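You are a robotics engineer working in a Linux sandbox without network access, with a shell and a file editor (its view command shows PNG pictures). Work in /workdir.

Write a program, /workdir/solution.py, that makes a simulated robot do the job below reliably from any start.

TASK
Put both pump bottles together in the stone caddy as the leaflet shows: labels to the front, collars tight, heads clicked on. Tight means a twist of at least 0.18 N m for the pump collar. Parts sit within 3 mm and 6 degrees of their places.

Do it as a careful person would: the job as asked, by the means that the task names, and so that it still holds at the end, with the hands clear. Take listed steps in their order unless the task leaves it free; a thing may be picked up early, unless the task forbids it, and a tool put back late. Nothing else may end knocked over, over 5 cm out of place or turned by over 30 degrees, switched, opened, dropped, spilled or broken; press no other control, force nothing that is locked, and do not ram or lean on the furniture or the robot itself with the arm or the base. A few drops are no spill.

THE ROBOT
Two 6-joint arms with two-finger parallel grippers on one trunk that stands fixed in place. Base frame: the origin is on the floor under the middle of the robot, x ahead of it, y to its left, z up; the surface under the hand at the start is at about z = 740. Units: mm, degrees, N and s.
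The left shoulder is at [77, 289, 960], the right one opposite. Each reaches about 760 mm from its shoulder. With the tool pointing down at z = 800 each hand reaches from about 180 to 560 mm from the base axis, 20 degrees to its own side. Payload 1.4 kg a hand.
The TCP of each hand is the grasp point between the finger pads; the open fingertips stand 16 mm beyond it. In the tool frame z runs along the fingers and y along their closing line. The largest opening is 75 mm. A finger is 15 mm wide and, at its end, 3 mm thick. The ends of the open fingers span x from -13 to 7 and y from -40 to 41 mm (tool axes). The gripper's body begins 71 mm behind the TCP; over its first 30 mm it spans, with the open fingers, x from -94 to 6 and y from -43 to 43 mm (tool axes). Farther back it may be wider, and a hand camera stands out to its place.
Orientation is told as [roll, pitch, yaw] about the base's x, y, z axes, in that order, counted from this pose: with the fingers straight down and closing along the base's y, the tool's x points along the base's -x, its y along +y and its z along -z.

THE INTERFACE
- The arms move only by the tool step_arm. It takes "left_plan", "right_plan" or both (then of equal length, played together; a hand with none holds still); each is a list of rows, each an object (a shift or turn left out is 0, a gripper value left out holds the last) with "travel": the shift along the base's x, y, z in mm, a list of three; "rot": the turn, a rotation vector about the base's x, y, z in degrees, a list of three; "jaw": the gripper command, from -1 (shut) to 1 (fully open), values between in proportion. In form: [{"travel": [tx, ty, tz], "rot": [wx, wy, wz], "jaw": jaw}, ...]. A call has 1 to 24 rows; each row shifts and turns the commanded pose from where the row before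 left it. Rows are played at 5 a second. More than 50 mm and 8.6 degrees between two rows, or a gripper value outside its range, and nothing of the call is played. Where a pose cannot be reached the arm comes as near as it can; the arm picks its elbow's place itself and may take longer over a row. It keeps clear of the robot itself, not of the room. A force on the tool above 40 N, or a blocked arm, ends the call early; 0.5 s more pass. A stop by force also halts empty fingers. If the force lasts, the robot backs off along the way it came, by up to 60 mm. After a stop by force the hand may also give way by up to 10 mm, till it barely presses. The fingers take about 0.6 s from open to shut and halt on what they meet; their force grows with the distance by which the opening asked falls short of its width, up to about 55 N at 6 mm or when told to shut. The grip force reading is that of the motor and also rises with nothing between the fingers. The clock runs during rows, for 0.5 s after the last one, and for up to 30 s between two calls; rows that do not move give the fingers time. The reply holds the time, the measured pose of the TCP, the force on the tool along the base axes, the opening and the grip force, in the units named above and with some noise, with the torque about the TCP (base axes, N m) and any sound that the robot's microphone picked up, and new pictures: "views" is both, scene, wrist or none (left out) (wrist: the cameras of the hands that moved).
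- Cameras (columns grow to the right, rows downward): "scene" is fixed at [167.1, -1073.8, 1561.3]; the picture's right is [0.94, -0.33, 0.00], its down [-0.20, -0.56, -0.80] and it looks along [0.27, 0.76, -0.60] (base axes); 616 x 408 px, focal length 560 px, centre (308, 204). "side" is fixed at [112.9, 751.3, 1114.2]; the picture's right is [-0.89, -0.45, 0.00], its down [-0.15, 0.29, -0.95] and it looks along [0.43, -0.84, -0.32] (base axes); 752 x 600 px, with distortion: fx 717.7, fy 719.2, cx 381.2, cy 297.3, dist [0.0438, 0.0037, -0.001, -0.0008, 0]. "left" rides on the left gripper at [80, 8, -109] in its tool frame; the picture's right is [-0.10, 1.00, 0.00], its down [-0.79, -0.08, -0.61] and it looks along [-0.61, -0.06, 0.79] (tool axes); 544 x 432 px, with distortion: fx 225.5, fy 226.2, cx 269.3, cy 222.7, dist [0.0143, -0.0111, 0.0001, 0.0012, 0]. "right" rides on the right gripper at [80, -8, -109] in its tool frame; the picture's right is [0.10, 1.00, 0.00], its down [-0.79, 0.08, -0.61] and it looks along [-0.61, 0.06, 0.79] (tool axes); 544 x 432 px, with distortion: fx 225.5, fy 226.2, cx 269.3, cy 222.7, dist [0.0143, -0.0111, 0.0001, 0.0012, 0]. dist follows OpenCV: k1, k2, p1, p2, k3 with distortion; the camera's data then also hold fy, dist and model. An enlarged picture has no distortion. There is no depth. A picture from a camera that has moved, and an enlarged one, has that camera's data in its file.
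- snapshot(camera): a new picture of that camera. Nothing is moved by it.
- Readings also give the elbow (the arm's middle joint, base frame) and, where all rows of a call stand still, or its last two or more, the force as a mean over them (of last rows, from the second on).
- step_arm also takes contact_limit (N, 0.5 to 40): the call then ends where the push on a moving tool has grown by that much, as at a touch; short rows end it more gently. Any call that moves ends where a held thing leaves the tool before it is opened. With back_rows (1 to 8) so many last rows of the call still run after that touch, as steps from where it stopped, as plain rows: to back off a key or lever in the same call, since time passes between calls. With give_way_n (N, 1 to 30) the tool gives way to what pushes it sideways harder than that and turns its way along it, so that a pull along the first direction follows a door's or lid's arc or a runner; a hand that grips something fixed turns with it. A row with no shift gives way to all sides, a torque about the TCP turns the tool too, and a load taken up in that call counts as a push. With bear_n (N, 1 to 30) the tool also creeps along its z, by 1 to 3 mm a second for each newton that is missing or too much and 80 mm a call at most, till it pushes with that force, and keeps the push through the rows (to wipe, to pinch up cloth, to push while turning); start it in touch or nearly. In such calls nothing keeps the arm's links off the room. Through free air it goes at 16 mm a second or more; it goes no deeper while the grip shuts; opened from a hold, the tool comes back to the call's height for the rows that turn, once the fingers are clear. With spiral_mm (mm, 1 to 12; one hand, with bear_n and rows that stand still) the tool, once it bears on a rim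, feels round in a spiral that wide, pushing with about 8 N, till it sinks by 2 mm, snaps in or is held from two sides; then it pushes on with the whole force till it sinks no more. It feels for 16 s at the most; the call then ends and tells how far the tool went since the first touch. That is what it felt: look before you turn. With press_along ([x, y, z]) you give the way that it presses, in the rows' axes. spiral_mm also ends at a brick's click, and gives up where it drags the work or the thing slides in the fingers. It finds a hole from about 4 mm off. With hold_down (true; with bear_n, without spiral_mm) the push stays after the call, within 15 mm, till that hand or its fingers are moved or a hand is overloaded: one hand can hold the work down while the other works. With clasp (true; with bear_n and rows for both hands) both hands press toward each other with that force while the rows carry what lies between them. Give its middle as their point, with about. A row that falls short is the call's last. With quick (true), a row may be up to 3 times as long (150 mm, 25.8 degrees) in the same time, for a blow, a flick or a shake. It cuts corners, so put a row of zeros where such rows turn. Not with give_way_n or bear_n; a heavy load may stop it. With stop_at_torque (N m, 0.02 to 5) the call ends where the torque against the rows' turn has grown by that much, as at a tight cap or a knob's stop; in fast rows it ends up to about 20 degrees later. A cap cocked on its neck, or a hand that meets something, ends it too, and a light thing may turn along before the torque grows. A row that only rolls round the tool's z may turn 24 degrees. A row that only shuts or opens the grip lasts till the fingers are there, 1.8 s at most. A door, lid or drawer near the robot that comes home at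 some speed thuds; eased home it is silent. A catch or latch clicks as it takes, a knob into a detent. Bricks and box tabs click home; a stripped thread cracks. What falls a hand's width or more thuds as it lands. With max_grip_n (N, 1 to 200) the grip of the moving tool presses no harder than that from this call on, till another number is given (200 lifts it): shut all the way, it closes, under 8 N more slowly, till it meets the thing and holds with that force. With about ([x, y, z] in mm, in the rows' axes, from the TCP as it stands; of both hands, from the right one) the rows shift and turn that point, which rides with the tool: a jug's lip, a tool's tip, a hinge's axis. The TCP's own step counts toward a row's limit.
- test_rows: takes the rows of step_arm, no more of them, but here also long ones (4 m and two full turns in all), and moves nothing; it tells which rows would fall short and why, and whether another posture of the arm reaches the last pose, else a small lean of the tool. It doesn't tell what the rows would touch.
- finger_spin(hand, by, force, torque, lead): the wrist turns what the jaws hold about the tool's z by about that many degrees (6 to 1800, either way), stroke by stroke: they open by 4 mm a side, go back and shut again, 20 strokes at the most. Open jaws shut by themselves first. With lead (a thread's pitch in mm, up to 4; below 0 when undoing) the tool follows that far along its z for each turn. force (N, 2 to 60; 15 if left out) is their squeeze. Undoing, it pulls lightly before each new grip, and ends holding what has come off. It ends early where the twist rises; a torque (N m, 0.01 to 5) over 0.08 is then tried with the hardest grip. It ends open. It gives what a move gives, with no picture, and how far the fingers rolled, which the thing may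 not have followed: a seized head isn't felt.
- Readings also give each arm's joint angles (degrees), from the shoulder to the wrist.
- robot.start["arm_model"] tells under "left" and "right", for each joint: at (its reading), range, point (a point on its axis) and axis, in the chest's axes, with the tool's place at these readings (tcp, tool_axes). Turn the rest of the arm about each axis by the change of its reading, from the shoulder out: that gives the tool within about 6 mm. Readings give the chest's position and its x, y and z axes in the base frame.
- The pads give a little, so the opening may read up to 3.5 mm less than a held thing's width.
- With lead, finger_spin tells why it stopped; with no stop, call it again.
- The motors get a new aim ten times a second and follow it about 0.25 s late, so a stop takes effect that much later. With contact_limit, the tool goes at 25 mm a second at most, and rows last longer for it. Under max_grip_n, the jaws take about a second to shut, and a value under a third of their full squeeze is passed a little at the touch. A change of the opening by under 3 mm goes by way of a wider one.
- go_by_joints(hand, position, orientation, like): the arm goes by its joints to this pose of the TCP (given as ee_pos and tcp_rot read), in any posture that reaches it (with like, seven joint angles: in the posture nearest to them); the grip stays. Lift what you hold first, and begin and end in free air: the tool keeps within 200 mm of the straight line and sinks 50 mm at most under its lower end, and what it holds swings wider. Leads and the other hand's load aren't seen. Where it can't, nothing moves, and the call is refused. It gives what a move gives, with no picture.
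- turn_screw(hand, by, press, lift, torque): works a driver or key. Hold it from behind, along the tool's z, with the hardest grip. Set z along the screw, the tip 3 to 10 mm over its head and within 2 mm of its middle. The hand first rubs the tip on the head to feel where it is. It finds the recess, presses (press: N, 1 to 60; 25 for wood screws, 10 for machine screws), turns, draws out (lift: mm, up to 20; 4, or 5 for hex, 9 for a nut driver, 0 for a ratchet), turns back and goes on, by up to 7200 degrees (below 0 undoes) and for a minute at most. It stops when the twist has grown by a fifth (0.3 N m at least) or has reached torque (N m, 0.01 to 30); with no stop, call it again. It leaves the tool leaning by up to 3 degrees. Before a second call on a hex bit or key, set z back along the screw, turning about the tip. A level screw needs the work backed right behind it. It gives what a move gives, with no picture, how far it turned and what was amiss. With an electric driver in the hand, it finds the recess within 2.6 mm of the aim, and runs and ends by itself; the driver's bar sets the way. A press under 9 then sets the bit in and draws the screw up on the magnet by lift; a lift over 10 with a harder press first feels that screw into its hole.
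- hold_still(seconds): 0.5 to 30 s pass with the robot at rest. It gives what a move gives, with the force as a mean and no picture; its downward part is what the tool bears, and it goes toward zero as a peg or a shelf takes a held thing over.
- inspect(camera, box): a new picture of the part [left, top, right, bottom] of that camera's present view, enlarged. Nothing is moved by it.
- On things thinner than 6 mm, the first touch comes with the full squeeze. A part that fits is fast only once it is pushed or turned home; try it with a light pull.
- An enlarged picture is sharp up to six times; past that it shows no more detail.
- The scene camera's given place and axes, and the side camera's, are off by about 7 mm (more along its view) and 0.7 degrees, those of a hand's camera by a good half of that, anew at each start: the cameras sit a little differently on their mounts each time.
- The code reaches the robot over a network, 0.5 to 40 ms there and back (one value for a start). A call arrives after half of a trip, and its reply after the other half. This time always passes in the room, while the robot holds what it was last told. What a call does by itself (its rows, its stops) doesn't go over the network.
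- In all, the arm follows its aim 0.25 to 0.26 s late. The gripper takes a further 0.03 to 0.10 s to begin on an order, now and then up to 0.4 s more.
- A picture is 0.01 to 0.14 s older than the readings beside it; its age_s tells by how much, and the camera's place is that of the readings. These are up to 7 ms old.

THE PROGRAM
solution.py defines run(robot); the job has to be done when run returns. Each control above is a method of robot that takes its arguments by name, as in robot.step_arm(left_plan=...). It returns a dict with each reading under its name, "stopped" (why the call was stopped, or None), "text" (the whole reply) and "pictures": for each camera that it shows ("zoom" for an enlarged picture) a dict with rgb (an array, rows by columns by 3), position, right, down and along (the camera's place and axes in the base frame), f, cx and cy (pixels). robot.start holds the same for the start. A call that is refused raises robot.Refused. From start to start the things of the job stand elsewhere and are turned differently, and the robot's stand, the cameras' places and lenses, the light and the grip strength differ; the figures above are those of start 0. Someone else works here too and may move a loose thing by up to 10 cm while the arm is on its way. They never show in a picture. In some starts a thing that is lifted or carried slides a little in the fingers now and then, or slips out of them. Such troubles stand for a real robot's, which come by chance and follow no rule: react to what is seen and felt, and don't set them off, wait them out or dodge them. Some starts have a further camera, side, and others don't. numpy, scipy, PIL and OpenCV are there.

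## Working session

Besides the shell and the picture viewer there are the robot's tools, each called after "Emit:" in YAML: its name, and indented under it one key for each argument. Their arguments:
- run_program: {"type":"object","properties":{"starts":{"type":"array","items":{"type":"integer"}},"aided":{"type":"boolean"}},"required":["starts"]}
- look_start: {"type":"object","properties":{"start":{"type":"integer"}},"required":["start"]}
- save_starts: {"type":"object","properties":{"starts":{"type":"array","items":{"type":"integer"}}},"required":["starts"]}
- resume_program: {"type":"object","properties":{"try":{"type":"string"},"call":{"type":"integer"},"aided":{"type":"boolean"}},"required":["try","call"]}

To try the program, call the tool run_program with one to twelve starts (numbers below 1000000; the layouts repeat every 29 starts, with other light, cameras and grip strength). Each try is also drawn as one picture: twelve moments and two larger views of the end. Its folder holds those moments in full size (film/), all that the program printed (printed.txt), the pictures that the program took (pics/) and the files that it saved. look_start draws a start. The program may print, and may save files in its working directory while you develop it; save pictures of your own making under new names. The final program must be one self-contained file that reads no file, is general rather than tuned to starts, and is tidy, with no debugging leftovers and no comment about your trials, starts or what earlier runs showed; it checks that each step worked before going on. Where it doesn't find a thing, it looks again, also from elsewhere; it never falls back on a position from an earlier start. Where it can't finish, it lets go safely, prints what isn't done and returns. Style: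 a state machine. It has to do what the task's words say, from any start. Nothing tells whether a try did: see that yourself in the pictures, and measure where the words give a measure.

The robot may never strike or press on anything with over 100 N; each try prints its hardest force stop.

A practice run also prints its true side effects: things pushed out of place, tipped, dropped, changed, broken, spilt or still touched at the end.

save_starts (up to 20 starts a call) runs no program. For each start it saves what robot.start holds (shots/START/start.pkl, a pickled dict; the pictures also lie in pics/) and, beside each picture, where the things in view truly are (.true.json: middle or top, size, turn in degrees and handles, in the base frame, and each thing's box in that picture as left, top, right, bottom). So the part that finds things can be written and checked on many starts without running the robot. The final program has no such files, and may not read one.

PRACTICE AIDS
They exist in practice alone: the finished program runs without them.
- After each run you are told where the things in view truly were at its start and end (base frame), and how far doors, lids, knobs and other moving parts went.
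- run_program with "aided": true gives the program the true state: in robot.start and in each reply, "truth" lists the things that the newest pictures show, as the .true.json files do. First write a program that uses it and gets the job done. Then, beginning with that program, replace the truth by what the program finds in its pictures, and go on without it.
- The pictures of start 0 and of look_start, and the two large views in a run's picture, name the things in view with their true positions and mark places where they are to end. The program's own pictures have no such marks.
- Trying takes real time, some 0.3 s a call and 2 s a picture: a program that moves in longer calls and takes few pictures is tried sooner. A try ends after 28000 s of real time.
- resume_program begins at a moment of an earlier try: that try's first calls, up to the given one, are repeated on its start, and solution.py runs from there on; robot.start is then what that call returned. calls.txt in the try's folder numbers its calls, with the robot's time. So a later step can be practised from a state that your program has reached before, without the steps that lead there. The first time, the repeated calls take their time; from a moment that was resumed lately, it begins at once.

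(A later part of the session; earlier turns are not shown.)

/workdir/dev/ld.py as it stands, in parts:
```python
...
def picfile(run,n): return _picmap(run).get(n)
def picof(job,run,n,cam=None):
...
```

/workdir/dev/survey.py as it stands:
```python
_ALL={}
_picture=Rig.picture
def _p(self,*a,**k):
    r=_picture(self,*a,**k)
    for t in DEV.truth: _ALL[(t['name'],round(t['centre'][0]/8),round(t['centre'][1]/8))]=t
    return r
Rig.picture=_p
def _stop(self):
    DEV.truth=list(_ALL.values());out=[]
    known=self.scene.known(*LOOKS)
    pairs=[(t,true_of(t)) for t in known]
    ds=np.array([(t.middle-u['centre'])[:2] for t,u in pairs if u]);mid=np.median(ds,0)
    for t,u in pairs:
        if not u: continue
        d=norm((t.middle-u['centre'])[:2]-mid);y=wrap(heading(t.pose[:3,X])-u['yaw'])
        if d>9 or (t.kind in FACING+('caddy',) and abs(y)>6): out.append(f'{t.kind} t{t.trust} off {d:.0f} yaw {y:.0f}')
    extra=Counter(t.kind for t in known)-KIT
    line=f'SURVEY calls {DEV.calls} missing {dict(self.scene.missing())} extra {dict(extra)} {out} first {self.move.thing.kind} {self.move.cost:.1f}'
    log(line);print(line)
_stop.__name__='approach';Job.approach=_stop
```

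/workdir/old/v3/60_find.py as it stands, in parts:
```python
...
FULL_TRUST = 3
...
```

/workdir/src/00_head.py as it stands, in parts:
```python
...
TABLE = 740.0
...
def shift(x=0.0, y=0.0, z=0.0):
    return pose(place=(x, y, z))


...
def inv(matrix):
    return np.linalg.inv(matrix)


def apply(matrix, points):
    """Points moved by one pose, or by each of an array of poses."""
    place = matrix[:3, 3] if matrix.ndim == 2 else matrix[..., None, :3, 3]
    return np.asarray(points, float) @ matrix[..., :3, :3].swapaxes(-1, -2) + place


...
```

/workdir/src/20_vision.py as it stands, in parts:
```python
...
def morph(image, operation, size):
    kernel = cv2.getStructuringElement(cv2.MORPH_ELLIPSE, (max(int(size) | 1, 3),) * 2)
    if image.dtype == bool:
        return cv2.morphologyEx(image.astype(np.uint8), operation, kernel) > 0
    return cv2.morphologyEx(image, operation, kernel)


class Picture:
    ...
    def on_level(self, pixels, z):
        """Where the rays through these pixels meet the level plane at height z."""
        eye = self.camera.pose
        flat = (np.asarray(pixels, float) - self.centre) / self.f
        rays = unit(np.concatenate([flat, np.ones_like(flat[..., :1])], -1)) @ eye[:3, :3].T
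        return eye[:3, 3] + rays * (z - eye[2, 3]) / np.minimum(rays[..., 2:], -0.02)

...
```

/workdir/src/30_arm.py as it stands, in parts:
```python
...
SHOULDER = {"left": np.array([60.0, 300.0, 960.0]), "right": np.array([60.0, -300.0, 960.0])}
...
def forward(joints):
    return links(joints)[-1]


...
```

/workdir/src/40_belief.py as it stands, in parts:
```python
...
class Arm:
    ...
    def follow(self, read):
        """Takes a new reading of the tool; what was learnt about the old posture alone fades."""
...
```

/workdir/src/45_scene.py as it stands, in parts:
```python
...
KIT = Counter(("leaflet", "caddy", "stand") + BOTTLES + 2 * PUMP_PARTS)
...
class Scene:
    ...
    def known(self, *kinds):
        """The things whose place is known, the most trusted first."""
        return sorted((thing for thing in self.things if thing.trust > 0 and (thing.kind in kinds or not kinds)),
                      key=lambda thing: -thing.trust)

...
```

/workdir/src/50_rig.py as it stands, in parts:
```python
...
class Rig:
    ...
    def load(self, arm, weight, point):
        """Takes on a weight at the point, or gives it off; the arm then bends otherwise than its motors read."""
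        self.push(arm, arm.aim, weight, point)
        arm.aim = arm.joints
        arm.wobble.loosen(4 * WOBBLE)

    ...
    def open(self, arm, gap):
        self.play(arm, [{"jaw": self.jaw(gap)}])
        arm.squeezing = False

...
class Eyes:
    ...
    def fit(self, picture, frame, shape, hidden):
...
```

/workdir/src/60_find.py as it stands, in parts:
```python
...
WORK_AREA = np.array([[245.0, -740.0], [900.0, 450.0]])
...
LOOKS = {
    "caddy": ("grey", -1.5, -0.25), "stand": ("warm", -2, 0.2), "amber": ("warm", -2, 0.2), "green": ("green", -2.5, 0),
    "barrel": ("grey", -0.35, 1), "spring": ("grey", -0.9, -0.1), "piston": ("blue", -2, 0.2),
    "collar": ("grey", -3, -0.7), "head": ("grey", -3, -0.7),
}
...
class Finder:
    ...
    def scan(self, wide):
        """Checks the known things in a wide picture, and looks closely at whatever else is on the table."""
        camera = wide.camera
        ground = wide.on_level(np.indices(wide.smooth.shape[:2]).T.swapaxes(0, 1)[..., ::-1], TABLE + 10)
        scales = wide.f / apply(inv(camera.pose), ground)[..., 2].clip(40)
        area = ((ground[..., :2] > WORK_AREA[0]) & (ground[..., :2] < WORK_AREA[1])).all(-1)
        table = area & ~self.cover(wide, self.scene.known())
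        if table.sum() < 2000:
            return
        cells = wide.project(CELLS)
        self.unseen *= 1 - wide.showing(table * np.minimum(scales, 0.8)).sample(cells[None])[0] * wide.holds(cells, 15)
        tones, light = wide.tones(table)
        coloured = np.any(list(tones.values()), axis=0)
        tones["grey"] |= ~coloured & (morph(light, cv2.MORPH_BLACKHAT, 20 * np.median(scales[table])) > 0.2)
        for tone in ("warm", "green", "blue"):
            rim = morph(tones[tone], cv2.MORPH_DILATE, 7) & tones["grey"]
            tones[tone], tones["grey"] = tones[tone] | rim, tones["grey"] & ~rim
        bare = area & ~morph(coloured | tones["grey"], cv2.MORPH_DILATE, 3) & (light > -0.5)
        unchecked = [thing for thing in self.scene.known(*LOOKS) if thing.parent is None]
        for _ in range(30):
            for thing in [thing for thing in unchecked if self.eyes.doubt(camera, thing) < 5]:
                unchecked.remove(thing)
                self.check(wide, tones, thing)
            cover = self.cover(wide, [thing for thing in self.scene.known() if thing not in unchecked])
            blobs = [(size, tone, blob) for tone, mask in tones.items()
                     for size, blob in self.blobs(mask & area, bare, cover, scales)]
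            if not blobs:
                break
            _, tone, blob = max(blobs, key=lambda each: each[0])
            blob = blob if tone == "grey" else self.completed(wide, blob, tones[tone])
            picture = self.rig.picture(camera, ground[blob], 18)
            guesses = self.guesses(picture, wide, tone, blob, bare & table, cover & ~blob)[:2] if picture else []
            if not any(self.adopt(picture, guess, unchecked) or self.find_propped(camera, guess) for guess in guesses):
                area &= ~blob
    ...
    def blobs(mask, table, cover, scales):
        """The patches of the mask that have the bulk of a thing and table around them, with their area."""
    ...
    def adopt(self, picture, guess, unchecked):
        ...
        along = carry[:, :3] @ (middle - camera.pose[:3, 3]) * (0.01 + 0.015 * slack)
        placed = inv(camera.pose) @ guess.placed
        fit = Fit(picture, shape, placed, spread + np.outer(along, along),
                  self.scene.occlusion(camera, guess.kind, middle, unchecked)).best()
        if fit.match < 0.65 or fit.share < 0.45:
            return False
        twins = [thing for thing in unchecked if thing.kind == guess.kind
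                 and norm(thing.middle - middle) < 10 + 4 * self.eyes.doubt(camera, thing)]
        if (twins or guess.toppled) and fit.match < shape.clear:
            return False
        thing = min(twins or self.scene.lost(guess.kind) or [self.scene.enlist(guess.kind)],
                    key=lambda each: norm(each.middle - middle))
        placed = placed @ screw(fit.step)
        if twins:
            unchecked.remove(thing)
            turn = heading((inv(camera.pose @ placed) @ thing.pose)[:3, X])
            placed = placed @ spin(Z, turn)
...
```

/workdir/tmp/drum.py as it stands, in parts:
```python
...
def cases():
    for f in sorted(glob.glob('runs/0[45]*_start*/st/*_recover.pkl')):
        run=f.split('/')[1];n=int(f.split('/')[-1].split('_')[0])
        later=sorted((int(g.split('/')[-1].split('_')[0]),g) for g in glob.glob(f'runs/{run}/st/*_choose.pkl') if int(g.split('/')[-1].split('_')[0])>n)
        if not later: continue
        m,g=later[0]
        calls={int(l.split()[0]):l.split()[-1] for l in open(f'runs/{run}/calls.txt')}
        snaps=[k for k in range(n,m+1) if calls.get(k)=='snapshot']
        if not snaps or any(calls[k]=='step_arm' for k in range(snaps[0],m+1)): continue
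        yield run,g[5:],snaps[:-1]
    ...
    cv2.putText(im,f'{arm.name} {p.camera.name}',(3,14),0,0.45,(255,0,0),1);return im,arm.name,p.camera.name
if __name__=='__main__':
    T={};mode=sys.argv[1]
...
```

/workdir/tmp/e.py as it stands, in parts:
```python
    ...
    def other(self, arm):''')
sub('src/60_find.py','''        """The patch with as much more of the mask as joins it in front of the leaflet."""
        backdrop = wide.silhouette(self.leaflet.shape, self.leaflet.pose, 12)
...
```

```bash
cd /workdir; L=runs/054_start6007/log.txt; sed -n '100,170p' $L | grep -v KNOWN | cut -c1-130; ls runs/054_start6007/pics | grep -v -E "zoom|json" | tr '\n' ' '; cat tmp/snaps.py; python -m tmp.snaps 054_start6007 3 70
```

```text
[48 t24 c19]   blob left grey [ 378. -275.] 146 []
[48 t24 c22] == survey
[49 t30 c22]     left 6 rows [-136.9   96.8 -103.4]  -> [ 232.   332.3 1000.7] F [ 0.4 -1.   1.3] T [0.01, 0.02, -0.05] gap 75.0 0
[50 t32 c22]     right 6 rows [-13.4  96.4  78.3]  -> [ 221.  -235.5 1080.5] F [ 0.1 -1.3 -2.3] T [-0.01, 0.01, 0.03] gap 75.0 0.1
[52 t32 c22]   blob right grey [554.  10.] 1816 [('caddy', 11656, 0), ('spring', 587, 0)]
[52 t32 c22]   fit 39 right caddy m1.00 s1.00 x3 step [ 3.8  4.6 -3.9  0.4  0.8 -0.6] scale 2.0
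[52 t32 c22]        caddy at [581.5  30.9 755.4] tilt 0.3 yaw 9.6 TRUE d=[ 0.5 -3.1 -0.6] tilt 0 yaw 9.0
[53 t32 c22]   fit 40 right stand m1.00 s0.80 x1 step [ 2.5 -4.8 -4.6 -0.  -0.1 -0.1] scale 2.3
[53 t32 c22]        stand at [ 623.  -218.   777.9] tilt 0.1 yaw 90.0
[54 t32 c22]   fit 41 right barrel m0.94 s1.00 x1 step [-0.2 -0.2 -0.2 -0.3 -0.  -0.1] scale 2.2
[54 t32 c22]        barrel at [ 574.7 -151.5  751.6] tilt 83.6 yaw -34.0 TRUE d=[ 0.7 -3.5 -0.4] tilt 84 yaw -34.0
[55 t32 c22]   fit 42 right piston m0.95 s1.00 x1 step [ 2.1 -1.7 -1.8 -0.1  0.1 -0. ] scale 2.7
[55 t32 c22]        piston at [ 570.7 -391.8  764.1] tilt 0.1 yaw 28.5 TRUE d=[ 1.7 -3.8  0.1] tilt 0 yaw -22.0
[56 t32 c23]   blob right grey [ 855. -693.] 497 [('head', 1547, 0), ('collar', 1461, 0)]
[56 t32 c26] == survey
[57 t37 c26]     right 5 rows [149.1   1.   25.5]  -> [ 369.7 -236.4 1107.6] F [-3.  -0.9 -3.5] T [-0.01, -0.03, 0.02] gap 75.0 0.
[59 t37 c26]   blob right grey [ 749. -697.] 1552 [('head', 1767, 0), ('collar', 1680, 0)]
[60 t37 c27]   blob right grey [433. 362.] 346 [('head', 1893, 0), ('collar', 1048, 0)]
[60 t37 c27]   fit 43 right head m0.97 s1.00 x0 step [-1.3  0.1 -0.7 -0.2 -0.1 -0.2] scale 2.6
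[60 t37 c27]        head at [425.  353.8 752.5] tilt 0.2 yaw -110.6 TRUE d=[ 0.  -2.2  0.5] tilt 0 yaw -111.0
[60 t37 c30] == search
[61 t43 c30]     right 6 rows [-135.5  -95.9 -104.4]  -> [ 234.3 -329.4 1000.8] F [2.3 1.1 1.5] T [0.03, 0.05, 0.03] gap 75.0 0.1 
[62 t46 c30]     left 13 rows [410.1 -99.3 -77.7]  -> [642.2 233.5 925.2] F [-4.7 -1.  -0.6] T [0.04, 0.04, 0.0] gap 75.0 0.0  lef
[64 t46 c30]   blob left grey [590.  47.] 14332 [('caddy', 15431, 0)]
[65 t46 c31]   blob left warm [603. 137.] 5404 [('amber', 5748, 0)]
[65 t46 c31]   fit 44 left amber m0.98 s1.00 x2 step [ 0.3  0.4  0.5  0.8 -0.7 -0.2] scale 3.6
[65 t46 c31]        amber at [603.6 158.9 794.2] tilt 0.1 yaw -51.1 TRUE d=[-0.4 -2.1  0.2] tilt 0 yaw -51.0
[65 t46 c31] == search
[66 t52 c31]     left 23 rows [-18.8 155.9  -6.5]  -> [625.  388.9 919. ] F [-7.9 -0.1 -1.4] T [0.02, -0.07, 0.07] gap 75.0 0.1  l
[67 t52 c31] == search
[68 t56 c31]     left 13 rows [-389.9  -57.9   83.8]  -> [ 232.7  327.  1001.8] F [1.9 0.9 0.3] T [0.01, -0.05, -0.04] gap 75.0 0.
[69 t60 c31]     right 19 rows [ 249.3  326.3 -172.6]  -> [484.4  -1.5 828.5] F [-5.1 -7.1  0.1] T [0.02, 0.01, 0.04] gap 75.0 0.1
[71 t60 c32]   blob right grey [604.  41.] 28046 [('caddy', 20938, 0)]
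[71 t60 c32]   fit 45 right caddy m1.00 s0.94 x2 step [-1.4 -0.2  3.   0.3  0.5  0.1] scale 1.6
[71 t60 c32]        caddy at [581.3  32.3 755.4] tilt 0.3 yaw 9.6 TRUE d=[ 0.3 -1.7 -0.6] tilt 0 yaw 9.0
[71 t60 c32] == search
[71 t60 c32] == peer
[71 t60 c32] == search
[72 t65 c32]     right 19 rows [-249.4 -327.8  173.4]  -> [ 237.7 -332.8 1002.4] F [-1.8  0.1 -1.6] T [0.02, -0.03, 0.06] gap 75.0
[73 t68 c32]     left 12 rows [378.2 -18.3 -95.7]  -> [611.8 312.2 909.2] F [0.5 0.6 0. ] T [-0.01, 0.09, -0.05] gap 75.0 0.1  lef
[74 t68 c32] == search
[75 t72 c33]     left 12 rows [-377.3   19.3   94.7]  -> [ 236.9  331.2 1004.6] F [1.7 0.3 1.5] T [-0.04, -0.02, 0.05] gap 75.0 0.
[76 t75 c33]     right 13 rows [354.8 304.5 -87. ]  -> [589.9 -30.  914.7] F [-7.5 -3.6 -0.5] T [0.0, 0.03, 0.0] gap 75.0 0.1  rig
[78 t75 c33]   blob right grey [703. 287.] 41 []
[78 t75 c33] == search
[79 t77 c33]     right 8 rows [  29.  -281.8   31.9]  -> [ 619.8 -312.   946.9] F [ 3.5 -0.4  0.6] T [-0.02, -0.06, -0.04] gap 75.
[81 t77 c34]   blob right grey [549.  39.] 4216 [('caddy', 13408, 0), ('collar', 1735, 0)]
[82 t77 c34]   blob right grey [303. 364.] 623 [('caddy', 3432, 0)]
[82 t77 c34]   fit 46 right caddy m0.64 s0.49 x1 step [-8.1 -4.   3.6 -0.  -0.5  0.1] scale 2.4
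[82 t77 c34]        caddy at [274.8 402.  755.5] tilt 0.1 yaw 84.3 TRUE d=[-306.2  368.    -0.5] tilt 0 yaw 9.0
[83 t77 c35]   blob right grey [415. 328.] 29 []
[84 t77 c35]   blob right grey [330. 249.] 41 []
[84 t77 c35] == search
[85 t82 c35]     right 11 rows [-384.9  -20.    55.3]  -> [ 233.5 -331.5 1003.1] F [0.6 1.2 1.3] T [0.01, -0.03, 0.04] gap 75.0 0.
[86 t86 c35]     left 16 rows [ 408.9 -196.4  -70.4]  -> [642.7 136.1 939.3] F [-2.7  0.7  1.5] T [-0.02, 0.08, 0.01] gap 75.0 0.0
[87 t86 c35] == search
[87 t86 c35] == peer
[87 t86 c35] == search
[88 t90 c35]     left 19 rows [-54.5 -64.8 -54.8]  -> [589.4  69.9 878.5] F [-10.3   2.6  -0.4] T [0.03, 0.02, -0.02] gap 75.0 0.1
[89 t90 c35] == choose
000_left.png 000_right.png 000_scene.png 000_side.png 003_scene.png 004_side.png 029_left.png 041_left.png 055_right.png 063_right.png 069_left.png 074_left.png 078_right.png 083_left.png 087_right.png 091_right.png 099_left.png 101_left.png from dev.ld import *
import sys
run=sys.argv[1];lo,hi=int(sys.argv[2]),int(sys.argv[3])
snaps=[int(l.split()[0]) for l in open(f'runs/{run}/calls.txt') if 'snapshot' in l]
ims=[]
for n in [n for n in snaps if lo<=n<=hi][:12]:
    im=cv2.resize(cv2.imread(picfile(run,n)+'.png'),(400,310));cv2.putText(im,str(n),(3,20),0,.7,(0,255,255),2);ims.append(im)
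while len(ims)%4: ims.append(0*ims[0])
cv2.imwrite('tmp/a.png',np.vstack([np.hstack(ims[k:k+4]) for k in range(0,len(ims),4)]))
```

View /workdir/tmp/a.png

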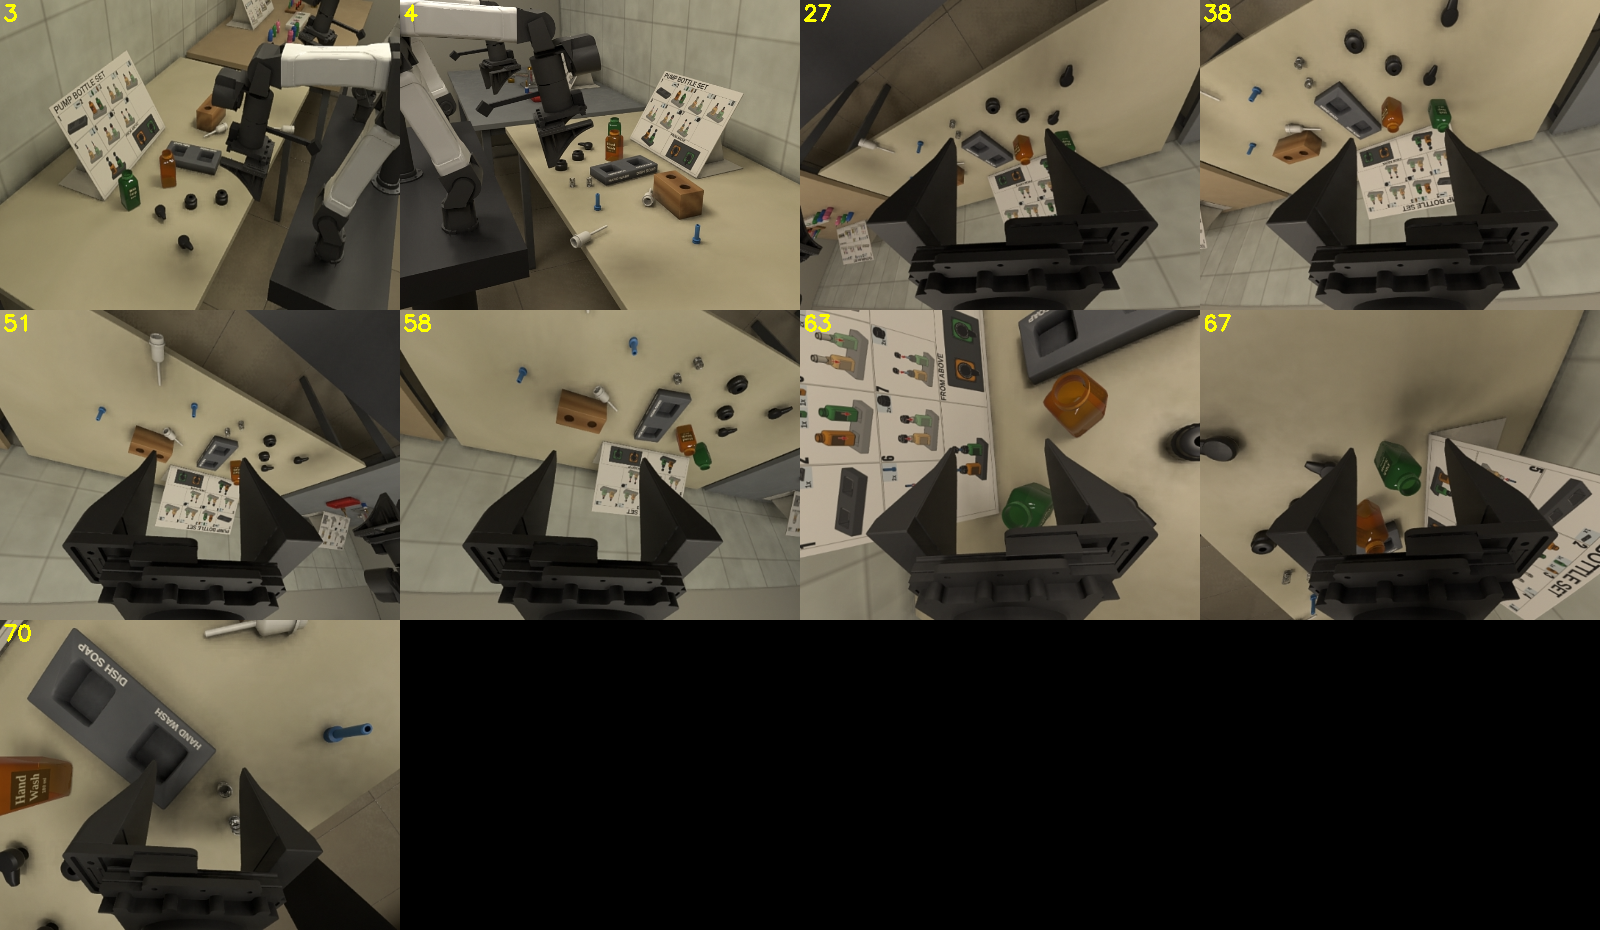

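```bash
cd /workdir; cat dev/ld.py; sed -n 1,60p dev/fake.py; grep -n "def tones" -A28 src/20_vision.py; grep -n "^def morph" -A8 src/*.py
```

```text
from dev.lib import *
import dev.lib as _l, pickle as _pickle
_l._pickle=_pickle
class Spy: pass
_l.Spy=Spy
exec(open('/workdir/dev/state.py').read(),_l.__dict__)
def load(p): return _l.load_state('/workdir/runs/'+p)
import glob as _glob
@functools.lru_cache
def _picmap(run):
    ns=[int(l.split()[0]) for l in open(f'/workdir/runs/{run}/calls.txt') if 'inspect' in l or 'snapshot' in l]
    fs=sorted((f for f in _glob.glob(f'/workdir/runs/{run}/pics/*.png') if '/000_' not in f),key=lambda f:int(f.split('/')[-1].split('_')[0]))
    return {n:f[:-4] for n,f in zip(ns,fs)}
def picfile(run,n): return _picmap(run).get(n)
def picof(job,run,n,cam=None):
    import json
    f=picfile(run,n);d=json.load(open(f+'.json'));d['rgb']=cv2.imread(f+'.png')[...,::-1]
    if cam is None:
        cams=job.scene.fixed_cameras;cam=min(cams,key=lambda c:norm(c.pose[:3,3]-d['position']))
        if norm(cam.pose[:3,3]-d['position'])>80:
            import re
            nm=[m.group(1) for l in open(f'/workdir/runs/{run}/log.txt') for m in [re.match(r'\[(?:%d|%d|%d) .* fit \d+ (left|right) '%(n,n+1,n+2),l)] if m][0]
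            cam=[a.camera for a in job.scene.arms if a.name==nm][0]
    for a in job.scene.arms:
        if cam is a.camera: a.follow(camera_pose(d)@inv(a.mount))
    return Picture(cam,d)
def drawfit(fit):
    im=fit.picture.rgb[...,::-1].copy();t=fit.trace
    for p,o,f in zip(t.pixels,t.outer,fit.found): cv2.circle(im,tuple(int(v) for v in np.round(p)),1,(0,255,0) if f and o else (255,255,0) if f else (0,0,255) if o else (255,0,255),-1)
    return im
"""Offline robot that serves the mosaics of runs/021_*"""
import pickle,cv2,numpy as np
STARTS=[30,31,33,35,36,37,40,41,42,44,45,47]
KIND={'stone caddy':'caddy','hand wash bottle':'amber','dish soap bottle':'green','pump barrel':'barrel','pump spring':'spring','pump piston':'piston','pump collar':'collar','pump head':'head','pump stand':'stand','leaflet':'leaflet'}
class Fake:
    def __init__(s,n):
        s.dir=f'/workdir/runs/021_start{n}/';d=pickle.load(open(s.dir+'views.pkl','rb'));s.start,s.views,s.truth=d['start'],d['views'],d['truth'];s.n=0
    def go(s,tag):
        s.name,s.wide,s.reply=s.views[tag];s.M=None;s.tag=tag;s.reply['stopped']=None
    def step_arm(s,**k): return s.reply
    def snapshot(s,camera): s.n+=1;return {'pictures':{camera:s.wide}}
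    def inspect(s,camera,box):
        s.n+=1
        if s.M is None: s.M=cv2.imread(s.dir+s.tag+'.jpg')[...,::-1]
        w=s.wide;H,W=w['rgb'].shape[:2];l,t,r,b=box;k=W/(r-l)
        im=cv2.resize(s.M[6*t:6*b,6*l:6*r],None,fx=k/6,fy=k/6,interpolation=cv2.INTER_AREA)
        return {'pictures':{'zoom':dict(w,rgb=im,f=w['f']*k,cx=(w['cx']-l)*k,cy=(w['cy']-t)*k,dist=None)}}
89:    def tones(self, bare):
90-        """Masks of the colours that stand out from the bare table, and the lightness against it."""
91-        logs = np.log(self.smooth + BLACK_LEVEL)
92-        logs -= np.median(logs[bare], axis=0)
93-        red, blue, light = logs[..., 0] - logs[..., 1], logs[..., 2] - logs[..., 1], logs.mean(2)
94-        tones = {"warm": (red > 0.11) & (red - blue > 0.2), "green": (red + blue < -0.25) & (red < -0.1),
95-                 "blue": blue - red > 0.42}
96-        tones["grey"] = ((blue - red > 0.055) | (light < -0.9)) & ~np.any(list(tones.values()), axis=0)
97-        return tones, light
98-
99-    def coils(self, scale):
100-        """The same view, near one where wires lie side by side and else near zero; scale is in pixels per mm."""
101-        shrink = min(1.0, 3.5 / scale)
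102-        grey = cv2.resize(self.smooth.mean(2), None, fx=shrink, fy=shrink, interpolation=cv2.INTER_AREA)
103-        bright, dark = (morph(grey, way, 2 + 2 * scale * shrink) for way in (cv2.MORPH_CLOSE, cv2.MORPH_OPEN))
104-        wires = np.clip((bright - dark) / (bright + 3 * BLACK_LEVEL) / 0.15 - 0.4, 0, 1)
105-        return self.showing(cv2.resize(morph(wires, cv2.MORPH_CLOSE, 5.5 * scale * shrink), self.rgb.shape[1::-1]))
106-
107-
108-class Trace:
109-    """The contour of a shape, placed in a camera's frame, as it should appear in a picture."""
110-
111-    def __init__(self, picture, shape, placed, phase, hidden, count):
112-        turn = spin(Z, phase)
113-        points, tangents, outer = shape.contour(inv(placed @ turn)[:3, 3], count)
114-        points, tangents = apply(turn, points), apply(turn, tangents)
115-        local = apply(placed, points)
116-        pixels = picture.pixels(local)
117-        seen = picture.holds(pixels) & (local[:, 2] > 20)
src/20_vision.py:12:def morph(image, operation, size):
src/20_vision.py-13-    kernel = cv2.getStructuringElement(cv2.MORPH_ELLIPSE, (max(int(size) | 1, 3),) * 2)
src/20_vision.py-14-    if image.dtype == bool:
src/20_vision.py-15-        return cv2.morphologyEx(image.astype(np.uint8), operation, kernel) > 0
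src/20_vision.py-16-    return cv2.morphologyEx(image, operation, kernel)
src/20_vision.py-17-
src/20_vision.py-18-
src/20_vision.py-19-class Picture:
src/20_vision.py-20-    """An undistorted picture, with the camera that took it."""
```

```bash
cd /workdir; cat > tmp/masks.py <<'E'
from dev.ld import *
import glob,json,sys
def views(run):
    sts=sorted(glob.glob(f'runs/{run}/st/*_choose.pkl'),key=lambda f:int(f.split('/')[-1].split('_')[0]))
    if not sts: return
    last=int(sts[0].split('/')[-1].split('_')[0]);job=load(sts[0][5:])
    for l in open(f'runs/{run}/calls.txt'):
        n=int(l.split()[0]) if l.split()[0].isdigit() else 10**6
        if 'snapshot' in l and n<=last:
            name=picfile(run,n).split('_')[-1]
            for a in job.scene.arms: a.follow(shift(*SHOULDER[a.name])@forward(a.rest));a.gap=75
            cam=[c for c in job.scene.fixed_cameras+[a.camera for a in job.scene.arms] if c.name==name][0]
            yield job,n,picof(job,run,n,cam)
def masks(job,wide):
    self=job.finder;camera=wide.camera
    ground = wide.on_level(np.indices(wide.smooth.shape[:2]).T.swapaxes(0, 1)[..., ::-1], TABLE + 10)
    scales = wide.f / apply(inv(camera.pose), ground)[..., 2].clip(40)
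    area = ((ground[..., :2] > WORK_AREA[0]) & (ground[..., :2] < WORK_AREA[1])).all(-1)
    table = area & ~self.cover(wide, self.scene.known())
    tones, light = wide.tones(table)
    coloured = np.any(list(tones.values()), axis=0)
    tones["grey"] |= ~coloured & (morph(light, cv2.MORPH_BLACKHAT, 20 * np.median(scales[table])) > 0.2)
    for tone in ("warm", "green", "blue"):
        rim = morph(tones[tone], cv2.MORPH_DILATE, 7) & tones["grey"]
        tones[tone], tones["grey"] = tones[tone] | rim, tones["grey"] & ~rim
    bare = area & ~morph(coloured | tones["grey"], cv2.MORPH_DILATE, 3) & (light > -0.5)
    return ground,scales,area,table,tones,light,bare,self.cover(wide,self.scene.known('leaflet'))
def show(wide,area,tones,bare,cover,blobs=(),hull=None):
    im=wide.smooth.clip(0,255)[...,::-1].copy()
    im[bare&~cover]=im[bare&~cover]*.7+(0,70,0);g=tones['grey']&area&~cover;im[g]=im[g]*.6+(100,0,100)
    im=im.clip(0,255).astype(np.uint8).copy()
    for b in blobs: cv2.drawContours(im,cv2.findContours(b.astype(np.uint8),0,1)[0],-1,(0,255,255),1)
    if hull is not None: cv2.drawContours(im,cv2.findContours(hull.astype(np.uint8),0,1)[0],-1,(0,0,255),1)
    return im
if __name__=='__main__':
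    ims=[]
    for run in sys.argv[1:]:
        for k,(job,n,wide) in enumerate(views(run)):
            if wide.camera.name=='right':
                ground,scales,area,table,tones,light,bare,cover=masks(job,wide)
                im=show(wide,area,tones,bare,cover,[b for _,b in job.finder.blobs(tones['grey']&area,bare,cover,scales)])[:260]
                cv2.putText(im,f'{run} {n}',(3,250),0,.6,(0,255,255),2);ims.append(im);break
    while len(ims)%3: ims.append(0*ims[0])
    cv2.imwrite('tmp/a.png',np.vstack([np.hstack(ims[k:k+3]) for k in range(0,len(ims),3)]))
E
grep -n "def follow" -A14 src/40_belief.py; for d in runs/0[45]*; do s=${d##*start}; if [ $((s%29)) = 4 ]; then echo -n "$d "; grep -m1 KNOWN $d/log.txt 2>/dev/null | cut -c1-40; echo; fi; done
```

```text
153:    def follow(self, read):
154-        """Takes a new reading of the tool; what was learnt about the old posture alone fades."""
155-        joints = inverse(inv(self.shoulder) @ read)
156-        keep = math.exp(-norm(joints - self.joints) / WOBBLE_RANGE)
157-        self.linkage.bend(joints)
158-        self.wobble.local = screw(keep * unscrew(self.wobble.local))
159-        self.wobble.fade(keep)
160-        self.wobble.loosen(WOBBLE * math.sqrt(1 - keep * keep))
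161-
162-    def tool_at(self, joints):
163-        return self.base.pose @ forward(joints + self.linkage.offsets) @ (self.wobble.local @ self.tool.local)
164-
165-    def joints_for(self, tools):
166-        return inverse(inv(self.base.pose) @ tools @ inv(self.wobble.local @ self.tool.local)) - self.linkage.offsets
167-
runs/040_start178 [66 t44 c37] KNOWN {} lea[900 119]t3 cad

runs/040_start207 [69 t44 c38] KNOWN {} lea[918 136]t3 cad

runs/045_start1019 [67 t34 c25] KNOWN {} lea[918 142]t3 cad

runs/046_start1019 [62 t33 c25] KNOWN {} lea[918 142]t3 cad

runs/046_start1048 [62 t31 c24] KNOWN {} lea[894 148]t3 cad

runs/046_start1077 [64 t33 c24] KNOWN {} lea[882 112]t3 cad

runs/047_start3020 [67 t34 c26] KNOWN {} lea[900 124]t3 cad

runs/049_start4006 [66 t32 c23] KNOWN {} lea[906 124]t3 bar

runs/052_start4035 [65 t35 c27] KNOWN {} lea[888 154]t3 cad

runs/054_start6007 [60 t37 c30] KNOWN {'barrel': 1} lea[900
```

```bash
cd /workdir; export OMP_NUM_THREADS=1; python -m tmp.masks 054_start6007 040_start178 040_start207 045_start1019 046_start1048 046_start1077 047_start3020 049_start4006 052_start4035 053_start4049 054_start6004 054_start6009
```

```text
(no output)
```

View /workdir/tmp/a.png

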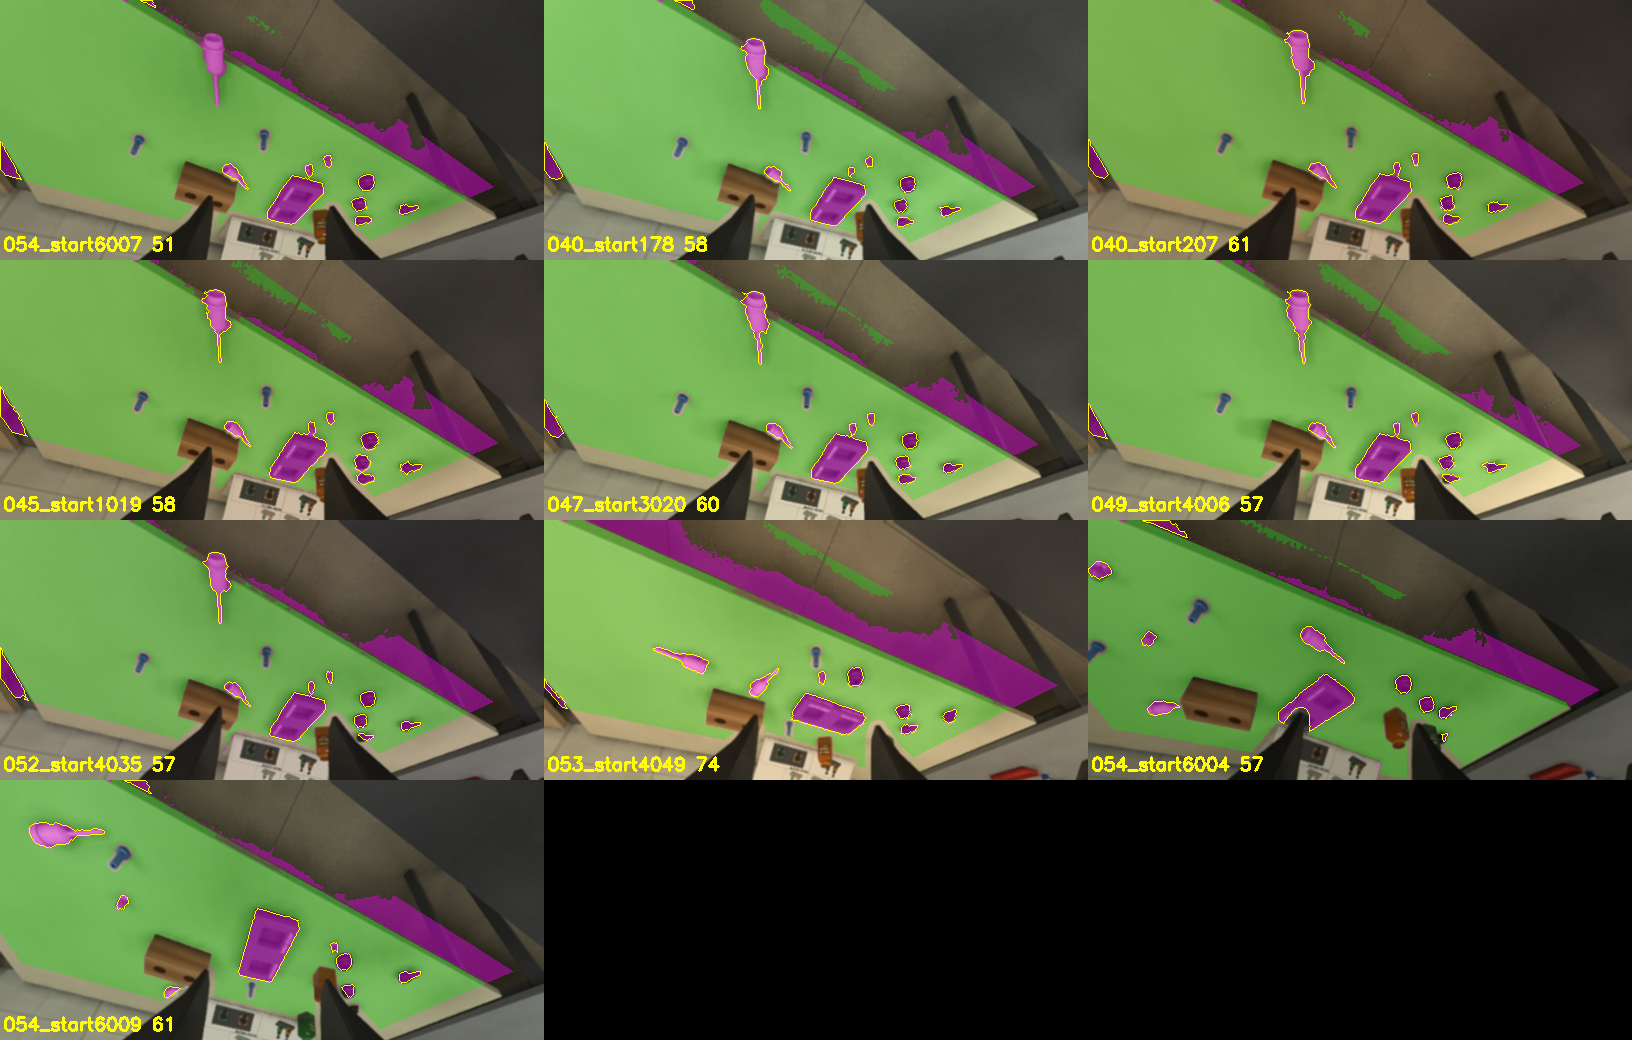

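```bash
cd /workdir; export OMP_NUM_THREADS=1; grep -n "clear" src/10_shapes.py | head; for r in 034_start76 038_start134 042_start2135 043_start2205; do grep -B1 -E "caddy at \[ ?2[0-9][0-9]\." runs/$r/log.txt | head -2 | cut -c1-110; done
cat > tmp/s.py <<'E'
from tmp.masks import *
ims=[];tot=0;nv=0
for run in sorted(glob.glob('runs/05[1-4]_*')+glob.glob('runs/049_*')):
    run=run[5:]
    for job,n,wide in views(run):
        try: ground,scales,area,table,tones,light,bare,cover=masks(job,wide)
        except Exception as e: continue
        old=[b for _,b in job.finder.blobs(tones['grey']&area,bare,cover,scales)];nv+=1;tot+=len(old)
        u=np.any(old,0) if old else np.zeros_like(area)
        for _,b in job.finder.blobs(tones['grey']&(light>-0.6)&area&~u,bare,cover,scales):
            y,x=np.argwhere(b).mean(0).astype(int);im=wide.smooth.clip(0,255)[...,::-1].astype(np.uint8).copy()
            cv2.drawContours(im,cv2.findContours(b.astype(np.uint8),0,1)[0],-1,(0,255,255),1)
            im=np.pad(im,((80,80),(80,80),(0,0)))[y:y+160,x:x+160].copy();cv2.putText(im,f'{run[9:]} {n}',(3,14),0,.5,(0,0,255),1);ims.append(im)
print(nv,'views',tot,'old blobs',len(ims),'new')
ims=ims[:50]
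while len(ims)%10: ims.append(0*ims[0])
cv2.imwrite('tmp/a.png',np.vstack([np.hstack(ims[k:k+10]) for k in range(0,len(ims),10)]))
E
time python -m tmp.s
```

```text
54:    clear = 0.8  # the same, where its place is in doubt
86:    detail, tries, worth, sure, clear, phases = 0.55, 16, 100, 0.74, 0.74, np.arange(0, 360, 45.0)
213:# For keeping clear, a thing is a few blocks with rounded corners along its own z axis.
[90 t85 c53]   fit 55 side caddy m0.68 s1.00 x1 step [ 1.7  0.7 -0.7  0.1  0.2 -0.1] scale 2.2
[90 t85 c53]        caddy at [ 277.2 -328.2  755.5] tilt 0.1 yaw 89.9 TRUE d=[-322.8 -316.2   -0.5] tilt 0 yaw
[20 t3 c15]   fit 17 side caddy m0.69 s1.00 x0 step [ 0.8 -0.9 -2.1  0.1  0.  -0.1] scale 1.6
[20 t3 c15]        caddy at [ 238.8 -559.4  755.5] tilt 0.0 yaw 90.2
363 views 3013 old blobs 6 new
real	0m32.315s
user	0m28.204s
sys	0m0.913s
```

View /workdir/tmp/a.png

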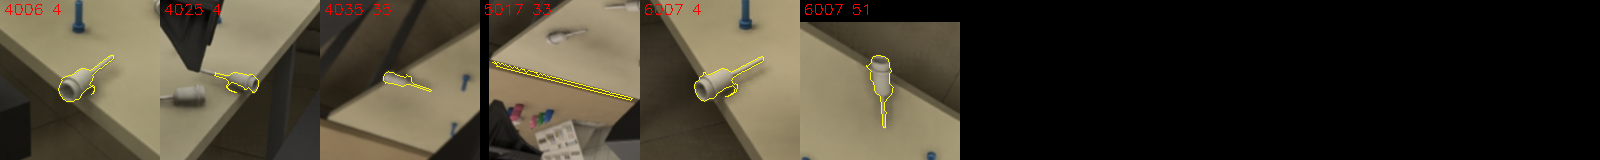

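```bash
cd /workdir; export OMP_NUM_THREADS=1; sed -i 's/(light>-0.6)/(light<-1.3)/' tmp/s.py; python -m tmp.s
```

```text
363 views 3013 old blobs 0 newTraceback (most recent call last):
  File "<frozen runpy>", line 203, in _run_module_as_main
  File "<frozen runpy>", line 88, in _run_code
  File "/workdir/tmp/s.py", line 17, in <module>
    cv2.imwrite('tmp/a.png',np.vstack([np.hstack(ims[k:k+10]) for k in range(0,len(ims),10)]))
                            ~~~~~~~~~^^^^^^^^^^^^^^^^^^^^^^^^^^^^^^^^^^^^^^^^^^^^^^^^^^^^^^^^
    return _nx.concatenate(arrs, 0, dtype=dtype, casting=casting)
           ~~~~~~~~~~~~~~~^^^^^^^^^^^^^^^^^^^^^^^^^^^^^^^^^^^^^^^
ValueError: need at least one array to concatenate
```

View /workdir/tmp/a.png

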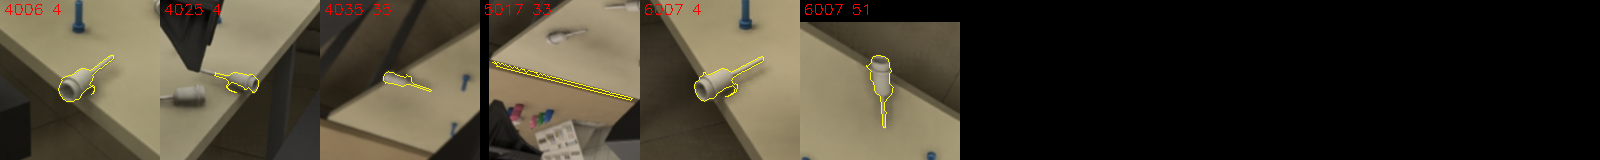

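```bash
cd /workdir; cat > tmp/s.py <<'E'
from dev.sub import *
sub('src/60_find.py','''        """Checks the known things in a wide picture, and looks closely at whatever else is on the table."""
''','''        """Checks the known things in a wide picture, and looks closely at whatever else is on the table.

        Pale and black patches are also taken by themselves, as at the table's edge they run into the grey floor.
        """
''','''        unchecked = [thing for thing in self.scene.known(*LOOKS) if thing.parent is None]
''','''        masks = [*tones.items(), ("grey", tones["grey"] & (light > -0.6)), ("grey", tones["grey"] & (light < -1.3))]
        unchecked = [thing for thing in self.scene.known(*LOOKS) if thing.parent is None]
''','''for tone, mask in tones.items()
                     for size''','''for tone, mask in masks
                     for size''','''        if (twins or guess.toppled) and fit.match < shape.clear:''','''        surplus = sum(thing.trust == FULL_TRUST for thing in self.scene.known(guess.kind)) >= KIT[guess.kind]
        if (twins or surplus or guess.toppled) and fit.match < shape.clear:''')
E
python -m tmp.s; python dev/lint.py | tail -1; dev/B dev/survey.py
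```

```text
lines 2759 >120: 0 >130: 0 max 120
2892 lines
```

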